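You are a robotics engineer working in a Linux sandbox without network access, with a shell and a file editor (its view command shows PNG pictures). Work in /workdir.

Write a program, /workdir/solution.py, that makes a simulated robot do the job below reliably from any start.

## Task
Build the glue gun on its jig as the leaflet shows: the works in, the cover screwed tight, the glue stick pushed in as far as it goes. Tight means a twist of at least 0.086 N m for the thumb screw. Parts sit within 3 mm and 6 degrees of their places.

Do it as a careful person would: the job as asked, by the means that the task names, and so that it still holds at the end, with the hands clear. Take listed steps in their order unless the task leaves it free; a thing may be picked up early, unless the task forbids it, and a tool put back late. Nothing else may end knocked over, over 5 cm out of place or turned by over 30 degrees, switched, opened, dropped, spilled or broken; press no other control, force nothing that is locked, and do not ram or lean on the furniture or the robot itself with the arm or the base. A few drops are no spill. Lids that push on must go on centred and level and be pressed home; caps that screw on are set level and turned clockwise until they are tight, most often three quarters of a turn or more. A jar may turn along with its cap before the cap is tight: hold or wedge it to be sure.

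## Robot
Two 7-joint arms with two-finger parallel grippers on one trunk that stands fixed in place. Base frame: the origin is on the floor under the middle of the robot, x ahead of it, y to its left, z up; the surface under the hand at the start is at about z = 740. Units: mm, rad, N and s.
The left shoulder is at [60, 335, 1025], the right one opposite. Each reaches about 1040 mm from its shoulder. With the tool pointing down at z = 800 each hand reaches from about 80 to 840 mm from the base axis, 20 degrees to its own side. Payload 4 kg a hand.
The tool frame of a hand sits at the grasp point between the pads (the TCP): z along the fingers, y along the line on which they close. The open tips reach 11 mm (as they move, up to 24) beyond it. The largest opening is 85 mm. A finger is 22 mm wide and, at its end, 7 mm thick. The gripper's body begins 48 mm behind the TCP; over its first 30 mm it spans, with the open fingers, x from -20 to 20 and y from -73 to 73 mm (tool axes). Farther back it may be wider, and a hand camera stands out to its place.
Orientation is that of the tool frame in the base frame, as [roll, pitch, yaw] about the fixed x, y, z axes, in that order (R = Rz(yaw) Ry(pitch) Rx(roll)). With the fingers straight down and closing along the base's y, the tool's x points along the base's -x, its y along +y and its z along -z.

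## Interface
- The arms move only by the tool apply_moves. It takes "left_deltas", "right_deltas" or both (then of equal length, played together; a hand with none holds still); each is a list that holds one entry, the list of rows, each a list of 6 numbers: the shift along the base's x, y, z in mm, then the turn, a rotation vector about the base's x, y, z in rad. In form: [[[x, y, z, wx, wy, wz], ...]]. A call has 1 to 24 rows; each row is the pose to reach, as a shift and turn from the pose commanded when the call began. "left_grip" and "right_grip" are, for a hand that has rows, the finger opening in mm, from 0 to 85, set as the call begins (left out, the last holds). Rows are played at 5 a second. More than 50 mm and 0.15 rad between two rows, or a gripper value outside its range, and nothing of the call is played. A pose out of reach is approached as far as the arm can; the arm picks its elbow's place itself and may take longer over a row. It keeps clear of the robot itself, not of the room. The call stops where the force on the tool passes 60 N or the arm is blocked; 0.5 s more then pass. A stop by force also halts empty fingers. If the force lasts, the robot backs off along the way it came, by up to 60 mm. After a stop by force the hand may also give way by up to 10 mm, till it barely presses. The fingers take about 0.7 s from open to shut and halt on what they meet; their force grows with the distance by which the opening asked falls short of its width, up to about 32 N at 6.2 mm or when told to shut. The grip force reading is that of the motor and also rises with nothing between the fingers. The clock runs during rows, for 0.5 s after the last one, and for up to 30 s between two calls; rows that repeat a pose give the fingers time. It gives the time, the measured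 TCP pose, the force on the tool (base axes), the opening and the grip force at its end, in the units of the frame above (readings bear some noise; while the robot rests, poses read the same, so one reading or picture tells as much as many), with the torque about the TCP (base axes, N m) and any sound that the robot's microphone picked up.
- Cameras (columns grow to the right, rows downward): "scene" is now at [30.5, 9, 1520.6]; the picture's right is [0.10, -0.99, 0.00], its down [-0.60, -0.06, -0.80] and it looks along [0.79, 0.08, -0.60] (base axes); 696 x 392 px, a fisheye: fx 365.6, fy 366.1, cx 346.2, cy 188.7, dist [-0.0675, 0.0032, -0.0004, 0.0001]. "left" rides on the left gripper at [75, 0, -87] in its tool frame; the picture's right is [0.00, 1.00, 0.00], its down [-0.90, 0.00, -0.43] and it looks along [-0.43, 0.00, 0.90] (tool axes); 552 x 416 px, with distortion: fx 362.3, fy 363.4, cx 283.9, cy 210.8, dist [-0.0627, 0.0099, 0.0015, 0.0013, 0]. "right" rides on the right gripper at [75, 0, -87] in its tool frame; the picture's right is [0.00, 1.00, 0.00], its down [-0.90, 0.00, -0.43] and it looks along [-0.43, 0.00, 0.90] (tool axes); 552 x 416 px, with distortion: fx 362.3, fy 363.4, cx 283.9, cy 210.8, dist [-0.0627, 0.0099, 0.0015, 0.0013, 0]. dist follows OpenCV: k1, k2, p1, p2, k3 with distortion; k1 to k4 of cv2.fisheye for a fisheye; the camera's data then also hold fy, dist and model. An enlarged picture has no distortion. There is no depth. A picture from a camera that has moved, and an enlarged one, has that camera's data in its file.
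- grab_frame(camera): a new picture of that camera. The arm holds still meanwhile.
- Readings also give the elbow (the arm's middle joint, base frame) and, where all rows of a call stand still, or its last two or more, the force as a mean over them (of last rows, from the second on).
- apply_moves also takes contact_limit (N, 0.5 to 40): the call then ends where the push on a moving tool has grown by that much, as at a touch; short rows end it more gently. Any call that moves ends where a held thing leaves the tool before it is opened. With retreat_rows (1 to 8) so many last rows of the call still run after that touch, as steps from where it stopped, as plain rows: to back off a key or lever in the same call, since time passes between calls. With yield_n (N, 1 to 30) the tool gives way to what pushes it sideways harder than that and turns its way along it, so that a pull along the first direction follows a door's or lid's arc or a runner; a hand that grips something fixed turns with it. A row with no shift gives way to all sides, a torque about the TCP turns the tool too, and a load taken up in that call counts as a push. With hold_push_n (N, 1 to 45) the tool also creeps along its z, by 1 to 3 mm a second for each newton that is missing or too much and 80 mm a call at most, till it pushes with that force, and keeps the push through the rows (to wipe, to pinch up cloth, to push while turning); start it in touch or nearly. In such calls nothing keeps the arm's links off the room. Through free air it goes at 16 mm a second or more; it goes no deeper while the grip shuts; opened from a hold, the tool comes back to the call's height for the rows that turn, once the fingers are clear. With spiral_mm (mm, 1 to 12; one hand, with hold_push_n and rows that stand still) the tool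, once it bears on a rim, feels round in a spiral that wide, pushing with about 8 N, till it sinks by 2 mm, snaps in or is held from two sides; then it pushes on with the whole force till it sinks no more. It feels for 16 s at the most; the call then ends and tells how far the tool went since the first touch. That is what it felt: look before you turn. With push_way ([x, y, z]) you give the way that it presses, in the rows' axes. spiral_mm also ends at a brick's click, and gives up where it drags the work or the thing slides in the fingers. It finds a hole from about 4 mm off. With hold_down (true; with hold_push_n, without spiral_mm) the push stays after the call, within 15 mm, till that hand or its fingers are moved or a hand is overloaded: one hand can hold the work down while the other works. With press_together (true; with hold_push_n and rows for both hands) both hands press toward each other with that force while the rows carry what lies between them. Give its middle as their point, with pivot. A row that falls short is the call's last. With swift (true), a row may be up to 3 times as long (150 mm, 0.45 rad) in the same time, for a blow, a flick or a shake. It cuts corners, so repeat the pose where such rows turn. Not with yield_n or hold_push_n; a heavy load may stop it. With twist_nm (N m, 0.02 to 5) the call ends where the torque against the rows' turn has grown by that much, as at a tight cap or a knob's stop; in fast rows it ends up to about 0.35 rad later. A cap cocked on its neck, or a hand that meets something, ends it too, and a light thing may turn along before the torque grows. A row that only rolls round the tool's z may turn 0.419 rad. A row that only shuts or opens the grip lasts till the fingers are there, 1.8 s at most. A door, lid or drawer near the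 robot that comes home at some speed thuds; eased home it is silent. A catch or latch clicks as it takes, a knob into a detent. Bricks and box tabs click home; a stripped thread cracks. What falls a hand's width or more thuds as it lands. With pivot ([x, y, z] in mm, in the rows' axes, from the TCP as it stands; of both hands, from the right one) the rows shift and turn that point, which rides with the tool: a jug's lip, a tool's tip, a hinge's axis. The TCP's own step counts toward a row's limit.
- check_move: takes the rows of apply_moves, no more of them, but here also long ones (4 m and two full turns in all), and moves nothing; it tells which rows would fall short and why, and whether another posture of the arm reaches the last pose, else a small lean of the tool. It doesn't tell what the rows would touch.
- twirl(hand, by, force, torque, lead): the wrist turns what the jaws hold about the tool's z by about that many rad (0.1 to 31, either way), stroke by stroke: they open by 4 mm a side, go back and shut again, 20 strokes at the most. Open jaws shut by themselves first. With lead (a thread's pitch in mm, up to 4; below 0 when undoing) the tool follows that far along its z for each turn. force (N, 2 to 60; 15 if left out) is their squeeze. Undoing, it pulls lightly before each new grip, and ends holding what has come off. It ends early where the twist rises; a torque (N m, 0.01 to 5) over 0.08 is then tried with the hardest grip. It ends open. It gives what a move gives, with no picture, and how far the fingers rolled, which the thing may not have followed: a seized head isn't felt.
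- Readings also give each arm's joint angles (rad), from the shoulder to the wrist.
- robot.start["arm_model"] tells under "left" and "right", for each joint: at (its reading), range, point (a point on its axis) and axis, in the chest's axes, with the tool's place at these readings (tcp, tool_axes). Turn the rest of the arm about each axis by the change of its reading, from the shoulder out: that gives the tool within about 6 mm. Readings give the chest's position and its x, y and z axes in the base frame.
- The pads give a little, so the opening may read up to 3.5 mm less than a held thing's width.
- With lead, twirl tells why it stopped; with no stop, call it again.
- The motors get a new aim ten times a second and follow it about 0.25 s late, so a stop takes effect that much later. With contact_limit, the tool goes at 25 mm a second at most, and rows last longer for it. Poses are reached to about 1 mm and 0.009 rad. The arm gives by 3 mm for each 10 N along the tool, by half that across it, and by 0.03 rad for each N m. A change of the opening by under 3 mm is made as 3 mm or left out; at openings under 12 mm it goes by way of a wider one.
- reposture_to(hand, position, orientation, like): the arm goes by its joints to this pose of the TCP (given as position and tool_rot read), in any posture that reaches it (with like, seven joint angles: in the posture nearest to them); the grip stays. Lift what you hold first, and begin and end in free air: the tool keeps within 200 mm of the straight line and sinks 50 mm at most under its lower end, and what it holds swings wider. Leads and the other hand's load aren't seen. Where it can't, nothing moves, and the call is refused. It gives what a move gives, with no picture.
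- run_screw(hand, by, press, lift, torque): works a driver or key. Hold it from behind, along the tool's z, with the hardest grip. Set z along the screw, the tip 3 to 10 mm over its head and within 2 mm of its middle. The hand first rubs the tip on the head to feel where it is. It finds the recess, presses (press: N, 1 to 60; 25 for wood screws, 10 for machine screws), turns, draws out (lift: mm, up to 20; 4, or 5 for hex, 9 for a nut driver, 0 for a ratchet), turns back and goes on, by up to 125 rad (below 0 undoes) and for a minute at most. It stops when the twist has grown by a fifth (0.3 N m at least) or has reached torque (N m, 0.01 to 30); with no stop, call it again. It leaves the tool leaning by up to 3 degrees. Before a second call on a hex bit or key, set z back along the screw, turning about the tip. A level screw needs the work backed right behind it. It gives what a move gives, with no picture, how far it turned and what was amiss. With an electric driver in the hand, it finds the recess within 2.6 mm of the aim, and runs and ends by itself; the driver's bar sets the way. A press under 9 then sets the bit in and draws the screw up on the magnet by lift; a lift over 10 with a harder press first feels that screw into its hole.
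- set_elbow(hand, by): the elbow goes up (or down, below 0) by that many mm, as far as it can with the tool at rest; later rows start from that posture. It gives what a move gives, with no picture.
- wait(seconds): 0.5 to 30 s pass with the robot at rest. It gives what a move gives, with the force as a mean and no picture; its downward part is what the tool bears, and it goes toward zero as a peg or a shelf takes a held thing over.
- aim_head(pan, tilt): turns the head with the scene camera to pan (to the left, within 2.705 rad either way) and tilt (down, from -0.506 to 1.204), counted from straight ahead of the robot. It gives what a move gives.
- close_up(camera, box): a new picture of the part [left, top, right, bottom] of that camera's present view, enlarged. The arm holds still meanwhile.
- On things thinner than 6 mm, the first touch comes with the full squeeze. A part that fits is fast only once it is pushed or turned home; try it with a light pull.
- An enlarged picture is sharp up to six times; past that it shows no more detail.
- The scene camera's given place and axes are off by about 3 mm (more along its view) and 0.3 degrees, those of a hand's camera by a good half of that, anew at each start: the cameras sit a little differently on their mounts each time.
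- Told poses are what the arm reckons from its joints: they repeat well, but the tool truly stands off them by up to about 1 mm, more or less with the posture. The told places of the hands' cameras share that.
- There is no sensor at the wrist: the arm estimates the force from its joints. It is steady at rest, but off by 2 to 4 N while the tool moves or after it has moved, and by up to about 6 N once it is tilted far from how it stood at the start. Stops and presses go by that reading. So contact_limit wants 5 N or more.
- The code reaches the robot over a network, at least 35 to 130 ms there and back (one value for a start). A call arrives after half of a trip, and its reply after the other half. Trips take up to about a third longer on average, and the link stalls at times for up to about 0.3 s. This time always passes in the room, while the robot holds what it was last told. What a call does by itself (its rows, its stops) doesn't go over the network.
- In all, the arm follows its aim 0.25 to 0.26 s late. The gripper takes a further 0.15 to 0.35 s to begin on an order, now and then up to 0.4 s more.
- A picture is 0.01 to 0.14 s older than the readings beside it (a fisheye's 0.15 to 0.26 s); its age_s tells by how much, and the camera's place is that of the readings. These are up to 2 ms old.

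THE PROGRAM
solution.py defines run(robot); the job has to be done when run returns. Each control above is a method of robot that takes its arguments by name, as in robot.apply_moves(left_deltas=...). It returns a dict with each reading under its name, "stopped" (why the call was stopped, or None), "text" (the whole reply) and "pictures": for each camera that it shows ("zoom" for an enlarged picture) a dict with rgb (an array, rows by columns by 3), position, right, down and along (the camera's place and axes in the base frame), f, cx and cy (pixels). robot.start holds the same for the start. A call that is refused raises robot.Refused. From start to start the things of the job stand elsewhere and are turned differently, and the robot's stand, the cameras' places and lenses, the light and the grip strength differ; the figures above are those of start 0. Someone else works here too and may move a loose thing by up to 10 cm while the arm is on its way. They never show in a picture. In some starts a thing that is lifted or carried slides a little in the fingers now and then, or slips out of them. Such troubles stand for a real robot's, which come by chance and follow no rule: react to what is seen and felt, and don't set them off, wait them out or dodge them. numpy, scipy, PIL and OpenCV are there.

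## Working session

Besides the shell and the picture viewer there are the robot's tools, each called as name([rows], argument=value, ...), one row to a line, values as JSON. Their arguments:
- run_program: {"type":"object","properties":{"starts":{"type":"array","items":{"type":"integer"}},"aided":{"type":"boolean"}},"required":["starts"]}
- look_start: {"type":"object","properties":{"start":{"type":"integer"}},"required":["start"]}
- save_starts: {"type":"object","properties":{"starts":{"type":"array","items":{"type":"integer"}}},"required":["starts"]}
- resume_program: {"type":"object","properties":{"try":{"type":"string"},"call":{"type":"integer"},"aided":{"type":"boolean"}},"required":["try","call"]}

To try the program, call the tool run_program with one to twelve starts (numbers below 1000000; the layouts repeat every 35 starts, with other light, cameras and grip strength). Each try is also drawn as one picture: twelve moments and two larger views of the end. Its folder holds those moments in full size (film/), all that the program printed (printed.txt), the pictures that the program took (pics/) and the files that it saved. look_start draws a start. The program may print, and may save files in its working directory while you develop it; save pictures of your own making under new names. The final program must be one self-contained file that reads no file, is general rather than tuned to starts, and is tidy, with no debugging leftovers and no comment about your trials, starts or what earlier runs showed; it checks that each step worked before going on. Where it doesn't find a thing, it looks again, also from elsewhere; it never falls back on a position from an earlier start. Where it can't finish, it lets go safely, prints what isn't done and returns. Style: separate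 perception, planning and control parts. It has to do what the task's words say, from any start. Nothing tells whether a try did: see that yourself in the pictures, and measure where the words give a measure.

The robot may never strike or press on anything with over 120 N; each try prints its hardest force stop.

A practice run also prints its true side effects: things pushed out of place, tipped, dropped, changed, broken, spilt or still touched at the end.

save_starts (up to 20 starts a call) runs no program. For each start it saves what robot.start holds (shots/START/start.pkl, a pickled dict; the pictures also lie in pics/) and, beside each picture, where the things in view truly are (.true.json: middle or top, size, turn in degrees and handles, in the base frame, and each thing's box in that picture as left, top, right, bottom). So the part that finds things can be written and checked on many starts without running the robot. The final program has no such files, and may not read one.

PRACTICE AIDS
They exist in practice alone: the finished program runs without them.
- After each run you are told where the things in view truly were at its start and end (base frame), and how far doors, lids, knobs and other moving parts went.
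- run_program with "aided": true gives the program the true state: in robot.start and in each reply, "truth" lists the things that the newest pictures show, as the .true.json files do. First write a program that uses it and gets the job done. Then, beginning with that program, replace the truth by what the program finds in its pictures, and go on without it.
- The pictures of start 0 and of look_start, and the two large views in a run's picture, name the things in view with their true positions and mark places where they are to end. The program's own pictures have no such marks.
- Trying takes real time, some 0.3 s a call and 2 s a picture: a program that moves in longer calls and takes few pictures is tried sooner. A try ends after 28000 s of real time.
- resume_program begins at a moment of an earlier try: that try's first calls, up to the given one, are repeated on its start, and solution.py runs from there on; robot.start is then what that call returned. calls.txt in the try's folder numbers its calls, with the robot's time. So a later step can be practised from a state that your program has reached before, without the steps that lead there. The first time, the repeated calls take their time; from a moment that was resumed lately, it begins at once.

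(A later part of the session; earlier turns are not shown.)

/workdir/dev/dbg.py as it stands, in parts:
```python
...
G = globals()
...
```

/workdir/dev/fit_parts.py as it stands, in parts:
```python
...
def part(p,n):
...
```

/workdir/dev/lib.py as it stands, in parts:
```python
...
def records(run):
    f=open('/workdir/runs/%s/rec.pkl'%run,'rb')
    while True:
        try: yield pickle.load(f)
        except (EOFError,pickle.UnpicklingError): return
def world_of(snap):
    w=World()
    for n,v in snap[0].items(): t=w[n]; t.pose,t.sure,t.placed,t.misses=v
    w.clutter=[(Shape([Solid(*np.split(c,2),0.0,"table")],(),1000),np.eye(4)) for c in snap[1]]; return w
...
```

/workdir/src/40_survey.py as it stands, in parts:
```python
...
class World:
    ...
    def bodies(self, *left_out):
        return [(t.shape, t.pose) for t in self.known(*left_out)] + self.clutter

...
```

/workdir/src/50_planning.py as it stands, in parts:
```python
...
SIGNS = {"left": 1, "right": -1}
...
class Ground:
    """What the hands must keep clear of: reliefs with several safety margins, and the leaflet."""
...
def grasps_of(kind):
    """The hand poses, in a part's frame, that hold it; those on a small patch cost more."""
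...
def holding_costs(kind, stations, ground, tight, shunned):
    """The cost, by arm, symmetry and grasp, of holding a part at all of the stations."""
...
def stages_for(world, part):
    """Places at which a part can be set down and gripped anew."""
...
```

```bash
cd /workdir; cat src/30_vision.py src/35_match.py; cat dev/lib.py dev/resume.sh dev/sh.py
```

```text
# ======================================================================================
# Perception: pictures, and fitting models to them
# ======================================================================================

LINEAR = ((np.arange(256) / 255) ** 2.2).astype(np.float32)
NEAR_REACHES = (2, 1.5, 1, 1, 0.6, 0.4, 0.3)
FAR_REACHES = (4, 3, *NEAR_REACHES)


def camera_pose(picture):
    u, _, v = np.linalg.svd(np.array([picture[k] for k in ("right", "down", "along")]).T)
    return pose(u @ v, picture["position"])


def light_of(rgb, gain):
    """The linear light in a picture; where red is clipped, it is guessed from the other two."""
    light = LINEAR[rgb] * np.float32(gain)
    red, green, blue = np.moveaxis(light, -1, 0)
    guess = green * np.clip(green / (blue + 1e-4), 1, 2.2) ** 0.6
    light[..., 0] = np.where(rgb[..., 0] > 250, np.maximum(red, guess), red)
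    return light


class View:
    """An enlarged picture, the pose of its camera, and the things that stand in its way."""

    def __init__(self, picture, correction, gain):
        self.pose = correction @ camera_pose(picture)
        self.focal, self.middle = picture["f"], np.array([picture["cx"], picture["cy"]])
        self.light = cv2.GaussianBlur(light_of(picture["rgb"], gain), (0, 0), 0.6)
        self.size = np.array(self.light.shape[1::-1])
        self.blockers = []

    @property
    def eye(self):
        return self.pose[:3, 3]

    def project(self, points):
        local = (points - self.eye) @ self.pose[:3, :3]
        return self.middle + self.focal * local[..., :2] / np.maximum(local[..., 2:], 1.0)

    def cast(self, place, height):
        """The point at a height that a place in the picture shows."""
        ray = self.pose[:3, :3] @ np.r_[(place - self.middle) / self.focal, 1]
        return self.eye + ray * (height - self.eye[2]) / min(ray[2], -1e-3)

    def pixel(self, point):
        """The size of a pixel at a point, in mm."""
        return np.linalg.norm(point - self.eye) / self.focal

    def off_centre(self, point):
        return abs(self.project(point) / self.size - 0.5).max()

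    def frames(self, points):
        place = self.project(points)
        return ((place > 3) & (place < self.size - 4)).all(-1)

    def sees(self, points, others=()):
        seen = self.frames(points)
        for shape, T, margin in (*self.blockers, *others):
            back = inverse(T)
            seen[seen] = ~shape.hides(apply(back, points[seen]), apply(back, self.eye), margin)
        return seen

    def sample(self, image, points):
        place = self.project(points).astype(np.float32)
        return cv2.remap(image, place[..., 0], place[..., 1], cv2.INTER_LINEAR,
                         borderMode=cv2.BORDER_REPLICATE)


class Trace:
    """The edge points of a shape that a view shows."""

    def __init__(self, view, shape, T, others=()):
        index, points, side, outline = shape.contour(apply(inverse(T), view.eye),
                                                     lambda p: view.frames(apply(T, p)))
        seen = view.sees(apply(T, points), others)
        edge = shape.edge[index[seen]]
        self.view, self.outline, self.owner = view, outline[seen], shape.owner[edge]
        self.points, self.side = apply(T, points[seen]), side[seen] @ T[:3, :3].T
        self.along, self.length = unit(shape.span[edge]) @ T[:3, :3].T, shape.lengths[edge]
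        self.pixel = view.pixel(self.points.mean(0) if len(edge) else T[:3, 3])

    def edges(self, reach):
        """Offset (mm, outward) and contrast of the likeliest edge within reach of each point."""
        reach = max(reach, 1.5 * self.pixel)
        step = max(self.pixel / 2, reach / 24)
        count = int(np.ceil(reach / step))
        offsets = step * np.arange(-count - 6, count + 7)
        line = self.points[:, None] + self.side[:, None] * offsets[:, None]
        profile = np.mean([self.view.sample(self.view.light, line + self.along[:, None] * 2 * k * step)
                           for k in range(-2, 3)], axis=0)
        slope = gaussian_filter1d(profile, 1.6, axis=1, order=1)
        level = gaussian_filter1d(profile, 4.0, axis=1) + 0.004
        sharp = np.linalg.norm(slope, axis=2)[:, 5:-5]
        contrast = 230 * np.linalg.norm(slope * level ** -0.55, axis=2)[:, 6:-6]
        before, here, after = sharp[:, :-2], sharp[:, 1:-1], sharp[:, 2:]
        offsets = offsets[6:-6]
        merit = np.sqrt(contrast) * np.exp(-(offsets / reach) ** 2) * ((here > before) & (here >= after))
        best = np.arange(len(merit)), merit.argmax(1)
        bend = np.minimum(before - 2 * here + after, -1e-9)[best]
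        offset = offsets[best[1]] + np.clip((before - after)[best] / bend, -1, 1) * step / 2
        return offset, np.where(merit[best] > 0, contrast[best], 0)


def fit(shapes, T, views, spread, reaches, others=(), slack=0.0, axes=np.eye(3)):
    """Refine the pose T, known to within spread, until the model's edges lie on the pictured ones.

    shapes is one shape, or one for each view. Each view may be off by slack on its own.
    spread holds three shifts and three turns, along and about the axes.
    """
    shapes = shapes if isinstance(shapes, list) else [shapes] * len(views)
    root = np.kron(np.eye(2), axes) / spread
    prior, start = root @ root.T, T
    own, play = [np.zeros(6) for _ in views], np.repeat([slack, slack / 300], 3) ** 2
    for reach in reaches:
        normal, pull, parts = prior.copy(), prior @ difference(start, T), []
        for shape, view, offset in zip(shapes, views, own):
            trace = Trace(view, shape, nudged(T, offset), others)
            A, b = np.zeros((6, 6)), np.zeros(6)
            if len(trace.points) > 5:
                error, contrast = trace.edges(reach)
                noise = 0.05 + 0.3 * trace.pixel
                weight = np.minimum(contrast / 15, 1) / (1 + (error / max(reach / 3, noise)) ** 2)
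                weight *= np.where(trace.outline, 1, 0.4) * np.where(trace.side[:, 2] < -0.2, 0.5, 1)
                J = np.c_[trace.side, np.cross(trace.points - T[:3, 3], trace.side)]
                weighted = J.T * weight / (8 * noise ** 2)
                H = weighted @ J
                loosen = np.linalg.inv(np.eye(6) + H * play)
                A, b = loosen @ H, loosen @ (weighted @ error + H @ offset)
            normal, pull = normal + A, pull + b
            parts.append((A, b))
        step = np.linalg.solve(normal, pull)
        own = [play * (b - A @ step) for A, b in parts]
        T = nudged(T, step)
    return T




TABLE_TONE = (0.20, 0.36, 0.27)
# The ranges of each colour's redness, yellowness and lightness (logarithms, white-balanced).
COLOURS = {"black": ((-0.3, 0.7), (-0.4, 1.0), (-7.0, -2.9)),
           "red": ((1.5, 6.0), (0.5, 4.0), (-5.0, 0.0)),
           "blue": ((-4.0, -1.1), (-3.5, -1.3), (-4.0, 0.0)),
           "green": ((-6.0, -1.3), (-0.7, 2.5), (-5.0, 0.0)),
           "yellow": ((0.1, 1.0), (1.65, 6.0), (-4.0, 0.0)),
           "brass": ((-0.1, 1.2), (2.2, 6.0), (-4.6, -1.0)),
           "white": ((-0.2, 0.35), (-0.3, 0.8), (-1.8, 1.0)),
           "grey": ((-0.25, 0.4), (-0.3, 0.9), (-3.6, -1.3)),
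           "steel": ((-0.25, 0.4), (-0.3, 1.0), (-2.6, 1.0)),
           "slate": ((-0.15, 0.1), (-0.3, 0.05), (-2.5, -1.8)),
           "wood": ((0.27, 0.75), (0.65, 1.45), (-2.2, -0.2)),
           "table": ((-0.9, -0.42), (-0.3, 0.3), (-3.6, -0.6))}
BACKDROP = ("table", "wood", "slate")


def white_balance(view, spot, extent):
    """The gain that gives its true colour to the bare table around a spot."""
    ticks = np.linspace(-1, 1, 15)
    points = spot + np.stack(np.meshgrid(ticks * extent[0], ticks * extent[1], 0), -1)[:, :, 0]
    return np.array(TABLE_TONE) / np.median(view.sample(view.light, points), axis=(0, 1))


def colour_maps(light):
    """How surely each pixel has each of the colours, from 0 to 1."""
    red, green, blue = np.moveaxis(np.log(light + 0.004), -1, 0)
    traits = red - green, (red + green) / 2 - blue, (red + green + blue) / 3
    fits = {name: np.exp(-sum(((trait - trait.clip(*limits)) / soft) ** 2
                              for trait, limits, soft in zip(traits, ranges, (0.15, 0.25, 0.35))))
            for name, ranges in COLOURS.items()}
    return {name: own / (1 + 2 * sum(fits[other] for other in BACKDROP if other != name))
            for name, own in fits.items()}


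def edge_maps(light, directions):
    """How clearly an edge of each direction runs through each pixel."""
    tone = cv2.GaussianBlur((light + 0.004) ** 0.35, (0, 0), 0.6)
    dx, dy = (cv2.Sobel(tone, cv2.CV_32F, i, 1 - i) / 8 for i in (1, 0))
    maps = []
    for angle in np.arange(directions) * np.pi / directions:
        c, s = np.float32([np.cos(angle), np.sin(angle)])
        edge = np.linalg.norm(c * dx + s * dy, axis=2) - np.linalg.norm(c * dy - s * dx, axis=2)
        edge = np.maximum(edge, 0)
        edge *= edge / (cv2.dilate(edge, np.ones((5, 5))) + 1e-6)
        maps.append(edge / (edge + 0.012))
    return maps


@lru_cache(maxsize=None)
def attitudes(kind, cell, leaning=False):
    """The ways in which a thing may lie, flat or leaning, that differ on a map of that cell size."""
    step, tips = np.clip(np.degrees(2.4 * cell / kind.shape.reach), 3, 15), kind.rests
    if leaning:
        step, rank = 16.0, np.arange(140)
        height, angle = 1 - (2 * rank + 1) / 140, rank * np.pi * (3 - np.sqrt(5))
        ups = np.c_[np.cos(angle), np.sin(angle)] * np.sqrt(1 - height ** 2)[:, None]
        tips = [tipped(np.r_[up, z], Z) for up, z in zip(ups, height)]
    kept, alike = [], np.zeros((0, 16))
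    for tip, yaw in itertools.product(tips, np.arange(0, 360, step)):
        T = turn(Z, yaw) @ tip
        if not (alike @ T.ravel() > 2 + 2 * np.cos(np.radians(0.75 * step))).any():
            kept.append(T)
            alike = np.vstack([alike, (T @ kind.symmetries).reshape(-1, 16)])
    return kept


class Cues:
    """Coarse maps of a view's edges and colours, less the colours that known things explain."""

    DIRECTIONS, BORDER = 8, 40

    def __init__(self, view, spot, cell, known=()):
        self.view, self.cell = view, max(cell, view.pixel(spot))
        size = np.round(view.size * view.pixel(spot) / self.cell).astype(int)
        self.scale = size / view.size
        light = cv2.resize(view.light, tuple(size), interpolation=cv2.INTER_AREA)
        colours, free = colour_maps(light), np.ones(size[::-1], np.float32)
        for shape, T in known:
            patches = [(s.colour, s.corners, s.radius) for s in shape.solids]
            for colour, corners, radius in patches + [("black", m.outline, 0) for m in shape.marks]:
                hull = cv2.convexHull(np.round(self.place(apply(T, corners))).astype(np.int32))
                inside = cv2.fillConvexPoly(np.zeros_like(free), hull, 1)
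                cv2.polylines(inside, [hull], True, 1, 1 + int(2 * (radius + 1) / self.cell))
                if colour not in BACKDROP:
                    free *= 1 - inside * np.minimum(4 * colours[colour], 1)
        self.colours = {name: colour * free for name, colour in colours.items()}
        self.maps = np.pad(edge_maps(light, self.DIRECTIONS) + list(self.colours.values()),
                           ((0, 0), (self.BORDER,) * 2, (self.BORDER,) * 2))

    def place(self, points):
        return (self.view.project(points) + 0.5) * self.scale - 0.5

    def layer(self, colour):
        return self.DIRECTIONS + list(COLOURS).index(colour)

    def spots(self, kind, floor):
        """Points where the colours suit a thing, the best first."""
        shape, response = kind.shape, 0.0
        sigma = shape.reach / 2.5 / self.cell
        for colour, area in shape.areas.items():
            sureness = self.colours[colour] ** (2 if shape.reach > 60 else 1)
            near, far = (gaussian_filter(sureness, sigma * k, truncate=3) for k in (1, 2.5))
            expected = min(area / (2 * np.pi * (sigma * self.cell) ** 2), 1) / 3
            response += np.clip((near - far) / expected, -1, 1) + 0.1 * near
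        y, x = np.nonzero((response == maximum_filter(response, int(2 * sigma) | 1)) & (response > 0.2))
        height = floor + min(shape.centre[2] - shape.bottom(np.eye(4)), 12)
        return [(response[j, i], self.view.cast((np.array([i, j]) + 0.5) / self.scale - 0.5, height))
                for i, j in zip(x, y)]

    def moves(self, point, shifts):
        """By how many cells the shifts move a point."""
        moves = np.round(self.place(point + shifts) - self.place(point))
        return moves.clip(-self.BORDER, self.BORDER).astype(int)

    def votes(self, shape, T, others=(), low=(0, 0), size=(1, 1)):
        """How well the shape at T matches, for a window of moves that begins at low."""
        trace = Trace(self.view, shape, T, others)
        places = self.place(trace.points)
        dx, dy = (self.place(trace.points + trace.along) - places).T
        lengths, rim = np.hypot(dx, dy) * trace.length * self.cell, trace.outline
        slopes = np.round(np.arctan2(dx, -dy) / np.pi * self.DIRECTIONS).astype(int) % self.DIRECTIONS
        tints = np.array([self.layer(s.colour) for s in shape.solids])[trace.owner[rim]]
        aside = (self.place(trace.points + trace.side * 1.5 * self.cell) - places)[rim]
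        places = np.vstack([places, places[rim] - aside, places[rim] + aside])
        edges = np.where(rim, 1, 0.5) * lengths
        weights = np.r_[edges, 0.6 * lengths[rim], -0.3 * lengths[rim]].astype(np.float32)
        windows = sliding_window_view(self.maps, tuple(size[::-1]), axis=(1, 2))
        corners = np.round(places).astype(int) + low + self.BORDER
        x, y = np.clip(corners, 0, np.array(windows.shape[2:0:-1]) - 1).T
        total = np.tensordot(weights, windows[np.r_[slopes, tints, tints], y, x], 1)
        return total - 0.3 * edges.sum() - 0.15 * lengths[rim].sum()


def match(kind, cues, spot, span, floors, turned, others=()):
    """Scored poses of a thing within span of a spot, its lowest point at one of the floors."""
    shape, cell, floor = kind.shape, cues[0].cell, np.mean(floors)
    ticks = np.arange(-span, span + cell / 2, cell)
    shifts = np.stack(np.meshgrid(ticks, ticks, np.subtract(floors, floor)), -1).reshape(-1, 3)
    windows = []
    for moves in (c.moves(spot, shifts) for c in cues):
        low, size = moves.min(0), np.ptp(moves, axis=0) + 1
        windows.append((low, size, (moves - low) @ (1, size[0])))
    found, best = [], []
    for T in turned:
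        T = kind.resting(moved(T, spot - apply(T, shape.centre)), floor)
        votes = sum(c.votes(shape, T, others, low, size).take(index)
                    for c, (low, size, index) in zip(cues, windows))
        found.append((votes.max(), moved(T, shifts[votes.argmax()])))
    for score, T in sorted(found, key=lambda item: -item[0]):
        if len(best) < 4 and all(gap(kind.nearest(T, other), other)[1] > 25 for _, other in best):
            best.append((score, T))
    return best


def refine(kind, T, views, span, degrees, rise, others=()):
    """Measure a thing that has shifted by up to span, and turned a little, from the pose T."""
    shape, centre = kind.shape, apply(T, kind.shape.centre)
    cell = np.clip(shape.reach / 90, 0.8, 1.5)
    count = int(np.radians(degrees) * shape.reach / (2 * cell) + 0.5)
    turned = [turn(Z, degrees * i / max(count, 1)) @ T for i in range(-count, count + 1)]
    cues = [Cues(view, centre, cell) for view in views]
    T = match(kind, cues, centre, span, [shape.bottom(T)], turned, others)[0][1]
    spread = (2, 2, rise, 1e-3, 1e-3, 3 / shape.reach)
    return fit(shape, T, views, spread, (3, *NEAR_REACHES), others, 0.3 * (len(views) - 1))


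def evidence(shape, T, views, others=()):
    """The share of a shape's edges that the views show, and the length (mm) by which they win."""
    shown = length = 0.0
    for view in views:
        trace = Trace(view, shape, T, others)
        if len(trace.points) > 5:
            slack = 0.25 + 0.6 * trace.pixel
            error, contrast = trace.edges(2 * slack)
            weights = np.where(trace.outline, 1, 0.5) * trace.length
            shown += weights @ (contrast / (contrast + 4) * np.exp(-(error / slack) ** 2 / 2))
            length += weights.sum()
    return shown / max(length, 1.0), shown - 0.3 * length


def mount_error(widths, views):
    """How a hand camera sits off its told place, from views of the pads in the tool's frame."""
    shapes, results = [pad_shape(width) for width in widths], []
    for guess in itertools.product((-2.5, 2.5), (-4, 0, 4), (-2.5, 2.5)):
        T = fit(shapes, shift(*guess), views, [3] * 3 + [0.002] * 3, (4, 3, 2, 2, 1.5, 1, 1, 0.5))
        results.append((sum(evidence(s, T, [view])[0] for s, view in zip(shapes, views)), T))
    share, T = max(results, key=lambda result: result[0])
    T = fit(shapes, shift(*T[:3, 3]), views, [3] * 3 + [0.002] * 3, (1, 0.5, 0.5, 0.3, 0.3))
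    return inverse(T), share / len(views)
import glob,pickle,sys,time,os
for _f in sorted(glob.glob('/workdir/src/*.py')): exec(compile(open(_f).read(),_f,'exec'))
sys.path.insert(0,"/workdir/dev"); import vz
np.set_printoptions(precision=3,suppress=True,linewidth=160)
def toolpose(p): return pose(Rotation.from_euler('xyz',p['rpy']).as_matrix(),p['tcp'])
def rgb(view): return (np.clip(view.light,0,1)**(1/2.2)*255).astype(np.uint8)
def drawv(view,items,scale=1,others=()):
    im=cv2.resize(rgb(view),None,fx=scale,fy=scale,interpolation=cv2.INTER_CUBIC)
    for shape,T in items:
        t=Trace(view,shape,T,others)
        for u,o in zip((view.project(t.points)+.5)*scale-.5,t.outline): cv2.circle(im,(int(u[0]*16),int(u[1]*16)),12,(255,0,255) if o else (0,255,255),-1,cv2.LINE_AA,4)
    return im
TN = {"sleeve": "red stick sleeve", "carriage": "white feed carriage", "guide": "black stick guide", "heater": "heater", "pilot light": "pilot light module", "switch": "power switch",
      "trigger": "glue gun trigger", "cell": "battery cell", "screw": "thumb screw", "stick": "long glue stick", "charging module": "charging module", "housing": "glue gun housing", "cover": "glue gun cover"}
def mkview(r,gain=1):
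    P=r['pose']; v=View(dict(right=P[:3,0],down=P[:3,1],along=P[:3,2],position=P[:3,3],f=r['focal'],cx=r['middle'][0],cy=r['middle'][1],rgb=cv2.imdecode(r['png'],1)),np.eye(4),gain)
    if r['cam']!='scene' and r['tag']!='cal': v.blockers=[(finger_shape(round(r['width'])),r['hand'],.5)]
    v.tag,v.cam,v.centre=r['tag'],r['cam'],r.get('centre'); return v
def datafiles(): return {int(f.split('_start')[1].split('/')[0]):f for f in sorted(glob.glob('/workdir/runs/*/data.pkl'))}
def load(s):
    d=pickle.load(open(datafiles()[s],'rb'))
    if s==19:
        from_=pickle.load(open('/workdir/data/fix19.pkl','rb'))
        for r in d['views']:
            if r['cam']=='left' and r['tag']!='cal': r['pose']=r['hand']@from_@inverse(r['hand'])@r['pose']
    g={}; w=mkview(d['views'][0]); g['scene']=white_balance(w,np.array([400,0,740.]),(50,300))
    for cam in SIGNS: g[cam]=np.array(TABLE_TONE)/np.median(mkview([r for r in d['views'] if r['cam']==cam and r['tag']=='cal'][1]).light[20:200,230:320].reshape(-1,3),0)
    return [mkview(r,g[r['cam']]) for r in d['views']],d['truth']
def d6(A, B): return difference(A, B) * [1, 1, 1, 57.3, 57.3, 57.3]
def records(run):
    f=open('/workdir/runs/%s/rec.pkl'%run,'rb')
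    while True:
        try: yield pickle.load(f)
        except (EOFError,pickle.UnpicklingError): return
def world_of(snap):
    w=World()
    for n,v in snap[0].items(): t=w[n]; t.pose,t.sure,t.placed,t.misses=v
    w.clutter=[(Shape([Solid(*np.split(c,2),0.0,"table")],(),1000),np.eye(4)) for c in snap[1]]; return w
def views_in(r):
    out=[]
    for d in r['views']:
        P=d['pose']; v=View(dict(right=P[:3,0],down=P[:3,1],along=P[:3,2],position=P[:3,3],f=d['focal'],cx=d['middle'][0],cy=d['middle'][1],rgb=cv2.imdecode(d['jpg'],1)),np.eye(4),d['gain'])
        v.hand=d['hand']
        if v.hand: v.blockers=[(finger_shape(round(v.hand[1])),v.hand[0],.5)]
        out.append(v)
    return out
import json
def picview(run,n,gain=1):
    d=json.load(open('/workdir/runs/%s/pics/%03d_zoom.json'%(run,n))); d['rgb']=cv2.imread('/workdir/runs/%s/pics/%03d_zoom.png'%(run,n))[...,::-1]
    return View(d,np.eye(4),gain)
def wide_of(run):
    n=int(sorted(glob.glob('/workdir/runs/%s/pics/*_scene.png'%run))[1].split('/')[-1][:3])
    g=white_balance(picview(run,n+1),np.array([400,0,740.]),(50,300)); return picview(run,n+2,g)
#!/bin/bash
# usage: resume.sh run call [extra files]
cd /workdir; python -c "
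import sys,zlib,base64
print('RESUME = pickle.loads(zlib.decompress(base64.b64decode(%r)))' % base64.b64encode(zlib.compress(open('runs/$1/state$2.pkl','rb').read())))" > tmp/resume.py
shift; shift; dev/build.sh dev/dbg.py tmp/resume.py "$@"
import sys, cv2, numpy as np
# usage: sh.py out cols run:n,n,n run:n ...
out, cols = sys.argv[1], int(sys.argv[2]); ims = []
for spec in sys.argv[3:]:
    run, ns = spec.split(":")
    for n in ns.split(","):
        im = cv2.imread("runs/%s/n%03d.jpg" % (run, int(n)))
        ims.append(cv2.resize(im, (552, 417)) if im.shape[:2] != (417, 552) else im)
while len(ims) % cols: ims.append(ims[0] * 0)
cv2.imwrite("tmp/%s.png" % out, np.vstack([np.hstack(ims[i:i + cols]) for i in range(0, len(ims), cols)]))
```

```bash
cd /workdir; ls runs/038_start8 | head -20; awk '/== the screw 1/,0' runs/038_start8/log.txt | cut -c1-220 | head -70
```

```text
calls.txt
film
film.png
log.txt
n000.jpg
n001.jpg
n002.jpg
n003.jpg
n004.jpg
n005.jpg
n006.jpg
n007.jpg
n008.jpg
n009.jpg
n010.jpg
n011.jpg
n012.jpg
n013.jpg
n014.jpg
n015.jpg
 684 c380 == the screw 1
 694 c384   measure screw 1 ok (0.64 0.89 False) at [ 557.2 -336.1  747.7] moved [ 0.1  4.2 -0.3] up (0.00 1.00 -0.00) (n83 n84)
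 694 c384  plan screw (right 16 stage 32.08 0 0) 4.1s
 707 c389  pick ((0.59 27.17) (0.52 0.21)) width 15.60 
 711 c391   held ((0.72 30.00) (0.72 30.19)) [ 0.1 -0.1  0.1 -0.   0.1  0.1] n85
 714 c393   lower -0.17 xy [ 0.7 -0.3  0.4 -0.1 -0.1] F [-0.8  2.8  0.8]
 723 c399   measure screw 1 ok (0.73 1.11 False) at [431.5  -1.5 747.5] moved [ 0.7 -1.4 -0.4] up (0.00 1.00 -0.00) (n86 n87)
 723 c399  plan screw (right 16 final 20.31 54 35) 4.1s
 739 c405  pick ((0.74 40.04) (0.78 0.27)) width 15.20 
 743 c407   held ((0.78 30.80) (0.80 31.80)) [-0.5  0.  -0.1  0.3  0.4 -0.5] n88
 743 c407   anchor cover (0.65 223.28) [-0.  -0.1  0.1] rise 0.94 
 743 c407  LAY DOWN 15.20
 749 c409   lower -0.42 xy [ 0.3  0.1 -0.1 -0.3 -0. ] F [ 1.4  1.3 -0.1]
 759 c415   measure screw 1 ok (0.74 0.53 False) at [431.9  -1.  750.9] moved [ 1.5 -1.  -0.2] up (0.00 -0.00 1.00) (n89 n90)
 759 c415  plan screw (right 16 final 3.62 14 14) 0.7s
 771 c421  pick ((0.69 24.16) (0.45 0.30)) width 15.60 
 778 c424   held ((0.70 18.91) (0.70 19.41)) [-0.2  0.4 -0.1 -0.1 -0.  -0.1] n91
 778 c424   anchor cover (0.87 178.41) [ 0.3 -0.2 -0.3] rise 0.37 
 782 c426   lower 4.21 xy [ 0.3  0.1 -0.2 -0.1  0. ] F [-3.2 -1.   6.8]
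 789 c429   lower 3.81 xy [-0.  -0.2 -0.1 -0.  -0.1] F [-3.  -1.5  5. ]
 797 c432   lower 4.11 xy [ 0.3  0.8 -0.  -0.1  0.2] F [-1.6 -0.4  6.2]
 808 c438   anchor cover (0.70 378.35) [-0.3  0.4  0.5] rise 0.51 
 808 c438   measure screw 1 ok (0.64 0.30 False) at [715.5  47.2 783.2] moved [-3.8 -1.3 -4.7] up (0.00 0.00 1.00) (n92 n93)
 808 c438   error screw 1 ([ 0.8 -2.9 -0.6] [ 0.  0. -0.]) 
 808 c438  plan screw (right 16 final 4.26 15 15) 0.4s
 817 c443  pick ((0.68 24.10) (0.77 0.39)) width 15.60 
 819 c445   held ((0.59 14.50) (0.64 16.57)) [-0.3  0.8 -0.1 -0.1  0.3 -0.1] n94
 819 c445   anchor cover (0.17 -43.52) [0. 0. 0.] rise 0.00 n95
 823 c447   lower 7.12 xy [ 0.6 -0.1 -0.1 -0.1 -0. ] F [-0.8  1.8  0.1]
 831 c450   lower 6.72 xy [-0.5  0.9 -0.  -0.1 -0.2] F [-1.8  1.7  0.8]
 839 c453   lower 6.62 xy [-0.8  0.3  0.1 -0.  -0.2] F [-0.6  0.1 -0.4]
 849 c459   anchor cover (0.18 -113.33) [0. 0. 0.] rise 0.00 n96
 849 c459   measure screw 1 ok (0.69 0.50 False) at [717.   49.7 790.6] moved [-0.6  1.4  0.3] up (-0.00 -0.00 1.00) (n97 n98)
 849 c459   error screw 1 ([-1.7 -1.4  6.9] [ 0. -0.  0.]) 
 849 c459  plan screw (right 16 final 3.62 14 15) 0.4s
 859 c464    ! apply_moves stopped in row 5 (right hand): the held thing left the tool; the commanded pose is now the measured one ()
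 862 c466  PICK FAILED ((0.68 23.93) (0.66 0.25)) width 22.80 16.00
 868 c470   anchor cover (0.22 -90.22) [0. 0. 0.] rise 0.00 n99
 868 c470   measure screw 1 ok (0.56 0.30 True) at [721.3  53.  790.6] moved [ 4.2  3.3 -0. ] up (-0.00 -0.00 1.00) (n100 n101)
 868 c470   error screw 1 ([-5.   2.8  6.9] [-0. -0. -0.]) 
 868 c470  plan screw (right 16 final 3.63 14 15) 0.4s
 881 c476  pick ((0.68 24.10) (0.40 0.59)) width 15.60 
 882 c478   held ((0.64 13.48) (0.67 15.55)) [ 0.8  0.3  0.1 -0.1  0.1 -0.1] n102
 882 c478   anchor cover (0.16 -44.34) [0. 0. 0.] rise 0.00 n103
 886 c480   lower 7.56 xy [-0.5 -0.4 -0.3 -0.2 -0.1] F [-0.4  0.9  0.5]
 894 c483   lower 7.56 xy [ 0.3  0.8 -0.1 -0.4  0.1] F [-1.2  0.1 -1.8]
 902 c486   lower 7.36 xy [ 0.4  0.5 -0.3 -0.6 -0.4] F [ 0.5  1.7 -1.4]
 905 c489   held ((0.65 16.99) (0.67 20.06)) [-0.   0.6  0.  -0.1  0.2 -0.2] n104
 905 c489   anchor cover (0.19 -31.40) [0. 0. 0.] rise 0.00 n105
 909 c491   lower 7.52 xy [ 0.7  0.2 -0.2  0.1 -0.2] F [-0.7  0.2  1. ]
 917 c494   lower 7.32 xy [-0.2  0.9 -0.3 -0.4  0. ] F [-0.2  0.6  1.2]
 925 c497   lower 7.42 xy [ 0.1  0.7 -0.1 -0.1  0.1] F [ 1.2  0.8 -0.4]
 928 c500   held ((0.61 15.49) (0.65 18.79)) [ 0.1 -0.1  0.   0.   0.1 -0.1] n106
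 928 c500   anchor cover (0.17 -38.90) [0. 0. 0.] rise 0.00 n107
 932 c502   lower 7.60 xy [ 0.1  0.6 -0.1 -0.2 -0.2] F [-0.8  0.5  0.3]
 940 c505   lower 7.40 xy [ 0.2  0.6  0.  -0.1 -0.4] F [-0.5  0.7 -0.9]
 948 c508   lower 7.60 xy [ 0.   0.3  0.1 -0.  -0.1] F [ 0.1  1.1 -0.8]
 958 c514   anchor cover (0.18 -120.33) [0. 0. 0.] rise 0.00 n108
 958 c514   measure screw 1 ok (0.71 0.50 False) at [716.7  49.8 790.5] moved [-1.8  1.5 -0.8] up (0.00 -0.00 1.00) (n109 n110)
 958 c514   error screw 1 ([-1.8 -1.7  6.8] [ 0. -0.  0.]) 
 958 c514  plan screw (right 16 final 3.62 15 15) 0.4s
 967 c519  pick ((0.68 24.18) (0.46 0.64)) width 15.60 
 969 c521   held ((0.65 13.86) (0.69 16.16)) [ 0.2  0.3  0.  -0.1  0.1 -0.1] n111
 969 c521   anchor cover (0.17 -40.45) [0. 0. 0.] rise 0.00 n112
 973 c523   lower 7.43 xy [-0.1  0.  -0.1 -0.  -0. ] F [0.1 1.2 0.3]
 981 c526   lower 7.43 xy [ 0.5 -0.4  0.  -0.3 -0.3] F [-0.6  1.9 -0.2]
 989 c529   lower 7.43 xy [-0.   0.3 -0.  -0.2  0. ] F [-0.4  0.5 -1.3]
 991 c532   held ((0.64 14.09) (0.68 17.54)) [ 0.4 -0.2  0.  -0.1  0.3 -0. ] n113
 991 c532   anchor cover (0.18 -34.70) [0. 0. 0.] rise 0.00 n114
 995 c534   lower 7.57 xy [ 0.4  0.3 -0.  -0.1 -0.1] F [0.4 0.8 0.8]
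```

```bash
cd /workdir; python dev/sh.py a 3 038_start8:91,92,93,94,95,96
```

```text
(no output)
```

View /workdir/tmp/a.png

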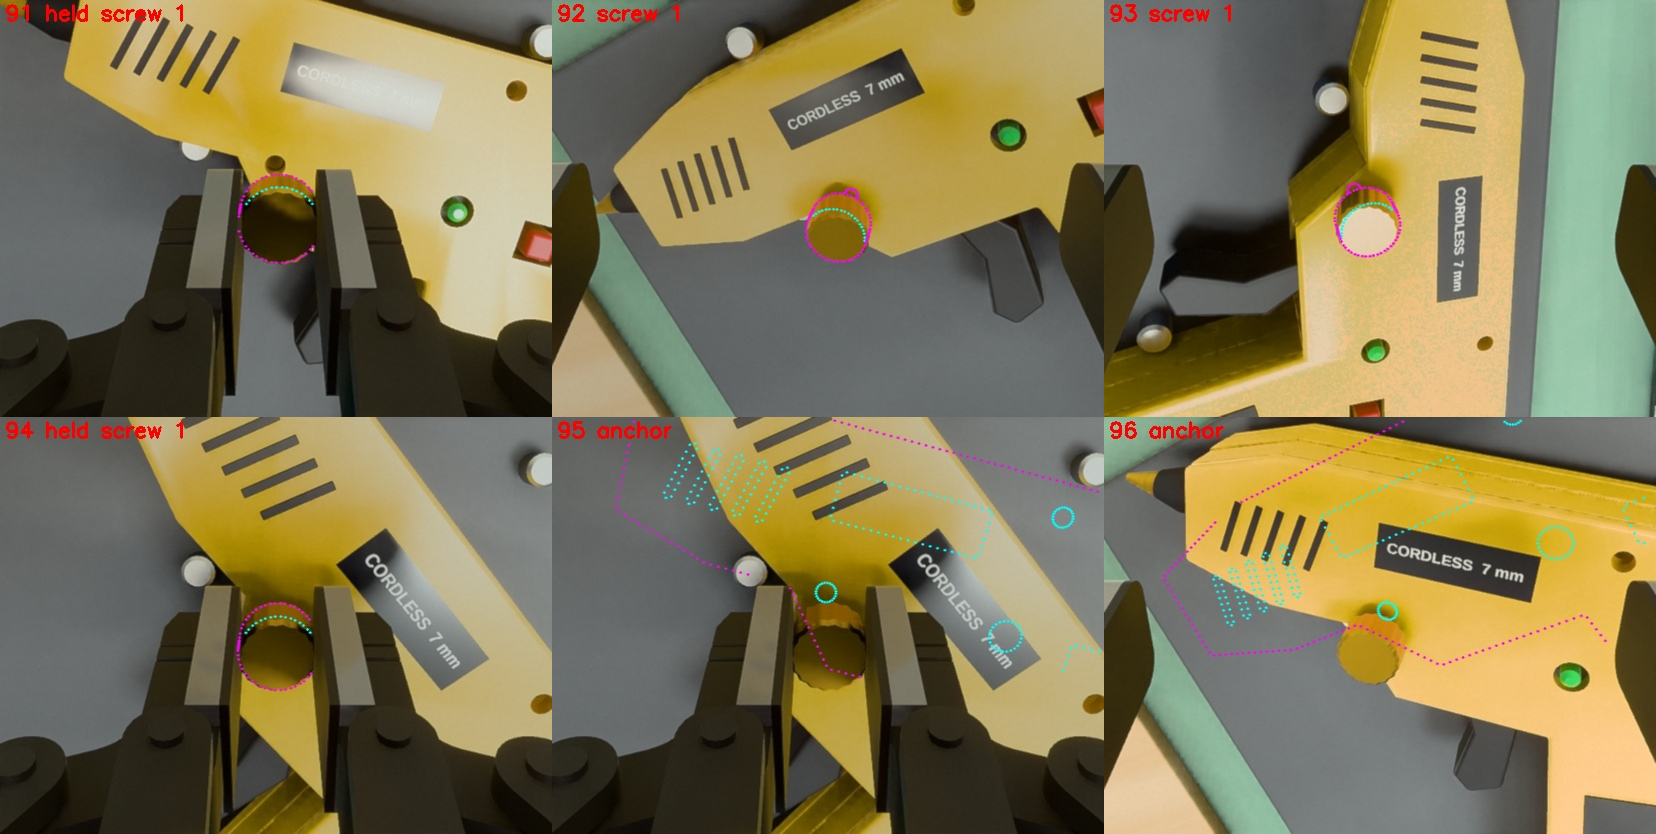

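```bash
cd /workdir; awk '/== the screw 1/,0' runs/038_start2/log.txt | cut -c1-200 | grep -v "anchor" | head -120
```

```text
 523 c296 == the screw 1
 533 c300   measure screw 1 NOTFOUND (0.27 0.30 True) at [ 500.7 -294.6  751.5] moved [0. 0. 0.] up (-0.00 0.00 -1.00) (n73 n74)
 539 c314 find_parts ((stick 272 [ 749. -274.  764.]) (screw 1 69 [ 459. -260.  752.]) (screw 2 51 [ 544. -200.  761.]) (screw 3 39 [ 703. -175.  756.]))  ()
 550 c318   measure screw 1 ok (0.70 0.73 False) at [ 458.9 -259.8  750.5] moved [-0.5  0.1 -1.1] up (0.00 -0.00 -1.00) (n75 n76)
 550 c318  plan screw NONE 3.8s
 550 c318  plan screw NONE 7.8s
 564 c322   measure screw 1 ok (0.70 0.70 False) at [ 458.6 -260.3  750. ] moved [-0.3 -0.6 -1.5] up (0.00 -0.00 -1.00) (n77 n78)
 564 c322  plan screw NONE 3.6s
 564 c322  plan screw NONE 7.2s
 577 c326   measure screw 1 ok (0.69 0.70 False) at [ 458.8 -260.2  751.2] moved [ 0.1  0.1 -0.3] up (-0.00 -0.00 -1.00) (n79 n80)
 577 c326  plan screw NONE 3.6s
 577 c326  plan screw NONE 7.4s
 590 c330   measure screw 1 ok (0.69 0.71 False) at [ 458.7 -260.4  751.2] moved [-0.  -0.2 -0.4] up (0.00 -0.00 -1.00) (n81 n82)
 590 c330  plan screw NONE 3.7s
 590 c330  plan screw NONE 7.5s
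 604 c334   measure screw 1 ok (0.67 0.69 False) at [ 458.8 -260.4  751.1] moved [ 0.1  0.  -0.5] up (-0.00 -0.00 -1.00) (n83 n84)
 604 c334  plan screw NONE 3.8s
 604 c334  plan screw NONE 7.7s
 617 c338   measure screw 1 ok (0.68 0.69 False) at [ 458.8 -260.2  751.6] moved [-0.   0.2  0.1] up (0.00 -0.00 -1.00) (n85 n86)
 617 c338  plan screw NONE 3.6s
 617 c338  plan screw NONE 7.4s
 630 c342   measure screw 1 ok (0.69 0.70 False) at [ 458.7 -260.1  751.5] moved [-0.1  0.  -0. ] up (0.00 -0.00 -1.00) (n87 n88)
 630 c342  plan screw NONE 3.9s
 630 c342  plan screw NONE 7.9s
 644 c346   measure screw 1 ok (0.69 0.71 False) at [ 458.7 -260.3  751.1] moved [ 0.1 -0.2 -0.4] up (0.00 -0.00 -1.00) (n89 n90)
 644 c346  plan screw NONE 3.8s
 644 c346  plan screw NONE 7.6s
 657 c350   measure screw 1 ok (0.69 0.72 False) at [ 458.9 -260.3  751.6] moved [0.2 0.  0.1] up (0.00 -0.00 -1.00) (n91 n92)
 657 c350  plan screw NONE 3.7s
 657 c350  plan screw NONE 7.4s
 670 c354   measure screw 1 ok (0.70 0.68 False) at [ 458.8 -260.3  751.2] moved [-0.2  0.  -0.3] up (0.00 -0.00 -1.00) (n93 n94)
 670 c354  plan screw NONE 3.7s
 670 c354  plan screw NONE 7.5s
 684 c358   measure screw 1 ok (0.67 0.68 False) at [ 458.9 -260.3  751.5] moved [ 0.1 -0.  -0.1] up (0.00 -0.00 -1.00) (n95 n96)
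 684 c358  plan screw NONE 3.8s
 684 c358  plan screw NONE 7.5s
 697 c362   measure screw 1 ok (0.66 0.67 False) at [ 458.8 -260.4  751.6] moved [-0.  -0.1  0. ] up (0.00 -0.00 -1.00) (n97 n98)
 697 c362  plan screw NONE 3.8s
 697 c362  plan screw NONE 7.7s
 710 c366   measure screw 1 ok (0.67 0.69 False) at [ 458.6 -260.4  750.9] moved [-0.3 -0.  -0.7] up (0.00 -0.00 -1.00) (n99 n100)
 710 c366  plan screw NONE 3.9s
 710 c366  plan screw NONE 7.8s
 724 c370   measure screw 1 ok (0.67 0.70 False) at [ 458.7 -260.3  751.1] moved [ 0.2  0.  -0.5] up (0.00 -0.00 -1.00) (n101 n102)
 724 c370  plan screw NONE 4.0s
 724 c370  plan screw NONE 7.9s
 724 c370 TROUBLE the screw 1 does not get to its place
 724 c370 == end
```

```bash
cd /workdir; python dev/sh.py a 2 038_start2:73,74,75,76
```

```text
(no output)
```

View /workdir/tmp/a.png

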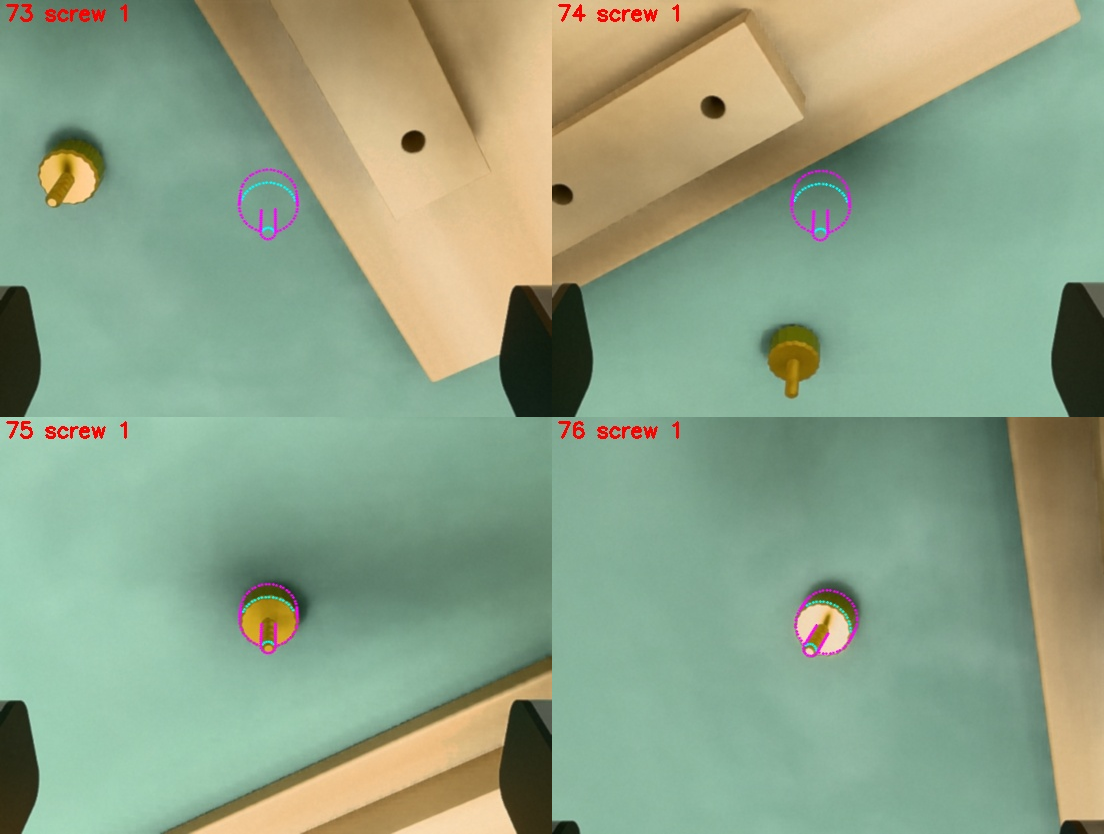

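```bash
cd /workdir; cat > tmp/p1.py <<'E'
import sys; sys.path.insert(0,'/workdir/dev')
from lib import *
r=[r for r in records('038_start2') if r['what']=='noplan'][0]
w=world_of(r['world']); part=w['screw 1']; kind=part.kind
g=Ground(w.bodies(part),w['leaflet'].pose); sh={s:[] for s in SIGNS}
take=holding_costs(kind,[r['T']],g,False,sh); G=grasps_of(kind)
print(len(G.poses),np.isfinite(take.min(1)).sum(1),take.min())
st=stages_for(w,part)
for s in st:
    t=holding_costs(kind,s.poses,g,False,sh)
    print(s.poses[0][:3,3],s.poses[0][:3,2].round(1),np.isfinite(t.min(1)).sum(1),(t.min(1)+take.min(1)+G.costs).min())
for c,_ in w.clutter: print(c.corners.min(0),c.corners.max(0))
print(w['right board'].pose)
E
OMP_NUM_THREADS=1 python tmp/p1.py
```

```text
3297 [219 219] 0.2
[430.    0.  744.5] [-0.  0. -1.] [219 219] 4.83384281184064
[422.941   0.    748.029] [-1.  0.  0.] [984 984] inf
[425.009  -4.991 748.029] [-0.7 -0.7  0. ] [1018  708] inf
[430.     -7.059 748.029] [-0. -1.  0.] [775 765] inf
[434.991  -4.991 748.029] [ 0.7 -0.7  0. ] [681 982] inf
[437.059  -0.    748.029] [ 1. -0.  0.] [976 976] inf
[434.991   4.991 748.029] [0.7 0.7 0. ] [1020  705] inf
[430.      7.059 748.029] [0. 1. 0.] [765 775] inf
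[425.009   4.991 748.029] [-0.7  0.7  0. ] [695 993] inf
[ 543.052 -244.757  768.678] [ 0. -0.  1.] [191 247] inf
[ 543.142 -289.757  768.674] [ 0. -0.  1.] [140 247] inf
[ 578.615 -736.385  740.   ] [ 736.385 -593.615  790.   ]
[488.615 468.615 740.   ] [751.385 686.385 790.   ]
[ 604.209 -720.791  740.   ] [ 710.791 -629.209  865.   ]
[514.209 494.209 740.   ] [725.791 660.791 865.   ]
[[   0.002    1.       0.001  638.096]
 [  -1.       0.002   -0.    -274.566]
 [  -0.      -0.001    1.     748.103]
 [   0.       0.       0.       1.   ]]
```

```bash
cd /workdir; awk '/== the screw 1/,0' runs/038_start6/log.txt | cut -c1-200 | grep -v "anchor" | head -60;  echo; awk '/== the screw 3/,0' runs/038_start19/log.txt | cut -c1-180 | grep -v "anchor" | head -30
```

```text
 587 c336 == the screw 1
 598 c340   measure screw 1 NOTFOUND (0.17 0.30 True) at [ 503.1 -225.   748. ] moved [0. 0. 0.] up (1.00 -0.00 0.00) (n83 n84)
 603 c354 find_parts ((stick 153 [818.  99. 768.]) (screw 1 53 [720. -65. 772.]) (screw 2 32 [744. -60. 748.]) (screw 3 31 [ 643. -510.  768.]))  ()
 618 c359   measure screw 1 NOTFOUND (0.44 0.51 True) at [720.1 -65.2 772. ] moved [0. 0. 0.] up (1.00 0.00 0.00) (n85 n86)
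 627 c374 find_parts ((stick 152 [818.  99. 768.]) (screw 1 32 [744. -60. 748.]) (screw 2 31 [ 643. -510.  768.]) (screw 3 23 [ 646. -518.  748.]))  ()
 641 c379   measure screw 1 ok (0.62 0.92 False) at [741.5 -65.4 749.3] moved [-3.  -4.9  1.3] up (0.00 1.00 -0.00) (n87 n88)
 641 c379  plan screw NONE 3.1s
 641 c379  plan screw NONE 6.5s
 651 c383   measure screw 1 ok (0.63 0.82 False) at [743.1 -63.4 744.3] moved [ 1.7  2.  -3.7] up (-0.00 1.00 0.00) (n89 n90)
 651 c383  plan screw NONE 3.3s
 651 c383  plan screw NONE 6.4s
 665 c385 TROUBLE no hand can look at the place
 665 c385 == end

1471 c766 == the screw 3
1478 c770   measure screw 3 NOTFOUND (0.51 0.30 True) at [ 789.6 -422.4  760. ] moved [0. 0. 0.] up (1.00 -0.00 0.00) (n152 n153)
1484 c784 find_parts ((stick 241 [ 799. -375.  764.]) (screw 3 18 [ 790. -422.  760.]))  ()
1497 c788   measure screw 3 ok (0.63 0.30 False) at [ 797.8 -413.4  750.7] moved [ 8.2  8.9 -9.3] up (0.00 1.00 0.00) (n154 n155)
1497 c788  plan screw NONE 3.7s
1497 c788  plan screw NONE 7.4s
1516 c793   measure screw 3 NOTFOUND (0.41 0.30 True) at [ 797.8 -413.4  750.7] moved [0. 0. 0.] up (0.00 1.00 0.00) (n156 n157)
1525 c808 find_parts ((stick 241 [ 799. -374.  764.]) (screw 3 18 [ 790. -422.  760.]))  ()
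1537 c812   measure screw 3 ok (0.64 0.30 False) at [ 798.  -413.4  750.8] moved [ 8.4  9.1 -9.2] up (0.00 1.00 0.00) (n158 n159)
1537 c812  plan screw NONE 3.6s
1537 c812  plan screw NONE 7.4s
1556 c817   measure screw 3 NOTFOUND (0.46 0.30 True) at [ 798.  -413.4  750.8] moved [0. 0. 0.] up (0.00 1.00 0.00) (n160 n161)
1565 c832 find_parts ((stick 242 [ 799. -375.  764.]) (screw 3 18 [ 790. -422.  760.]))  ()
1577 c836   measure screw 3 ok (0.64 0.30 False) at [ 798.2 -413.3  750.9] moved [ 8.6  9.2 -9.1] up (0.00 1.00 0.00) (n162 n163)
1577 c836  plan screw NONE 3.6s
1577 c836  plan screw NONE 7.3s
1596 c841   measure screw 3 NOTFOUND (0.49 0.30 True) at [ 798.2 -413.3  750.9] moved [0. 0. 0.] up (0.00 1.00 0.00) (n164 n165)
1605 c856 find_parts ((stick 242 [ 799. -375.  764.]) (screw 3 17 [ 790. -422.  760.]))  ()
1617 c860   measure screw 3 ok (0.63 0.30 False) at [ 798.  -413.3  751. ] moved [ 8.4  9.2 -9. ] up (0.00 1.00 0.00) (n166 n167)
1617 c860  plan screw NONE 3.6s
1617 c860  plan screw NONE 7.2s
1636 c865   measure screw 3 NOTFOUND (0.39 0.30 True) at [ 798.  -413.3  751. ] moved [0. 0. 0.] up (0.00 1.00 0.00) (n168 n169)
1645 c880 find_parts ((stick 241 [ 799. -375.  764.]) (screw 3 18 [ 790. -422.  760.]))  ()
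1657 c884   measure screw 3 ok (0.64 0.30 False) at [ 798.  -413.5  751.8] moved [ 8.5  9.  -8.2] up (0.00 1.00 0.00) (n170 n171)
1657 c884  plan screw NONE 3.7s
1657 c884  plan screw NONE 7.5s
1677 c889   measure screw 3 NOTFOUND (0.49 0.30 True) at [ 798.  -413.5  751.8] moved [0. 0. 0.] up (0.00 1.00 0.00) (n172 n173)
1685 c904 find_parts ((stick 241 [ 799. -374.  764.]) (screw 3 18 [ 790. -422.  760.]))  ()
1698 c908   measure screw 3 ok (0.66 0.30 False) at [ 797.9 -413.4  751. ] moved [ 8.3  9.1 -9. ] up (0.00 1.00 0.00) (n174 n175)
1698 c908  plan screw NONE 3.8s
```

```bash
cd /workdir; python dev/sh.py a 3 038_start6:85,86,87,88,89,90 038_start19:152,154,155
```

```text
(no output)
```

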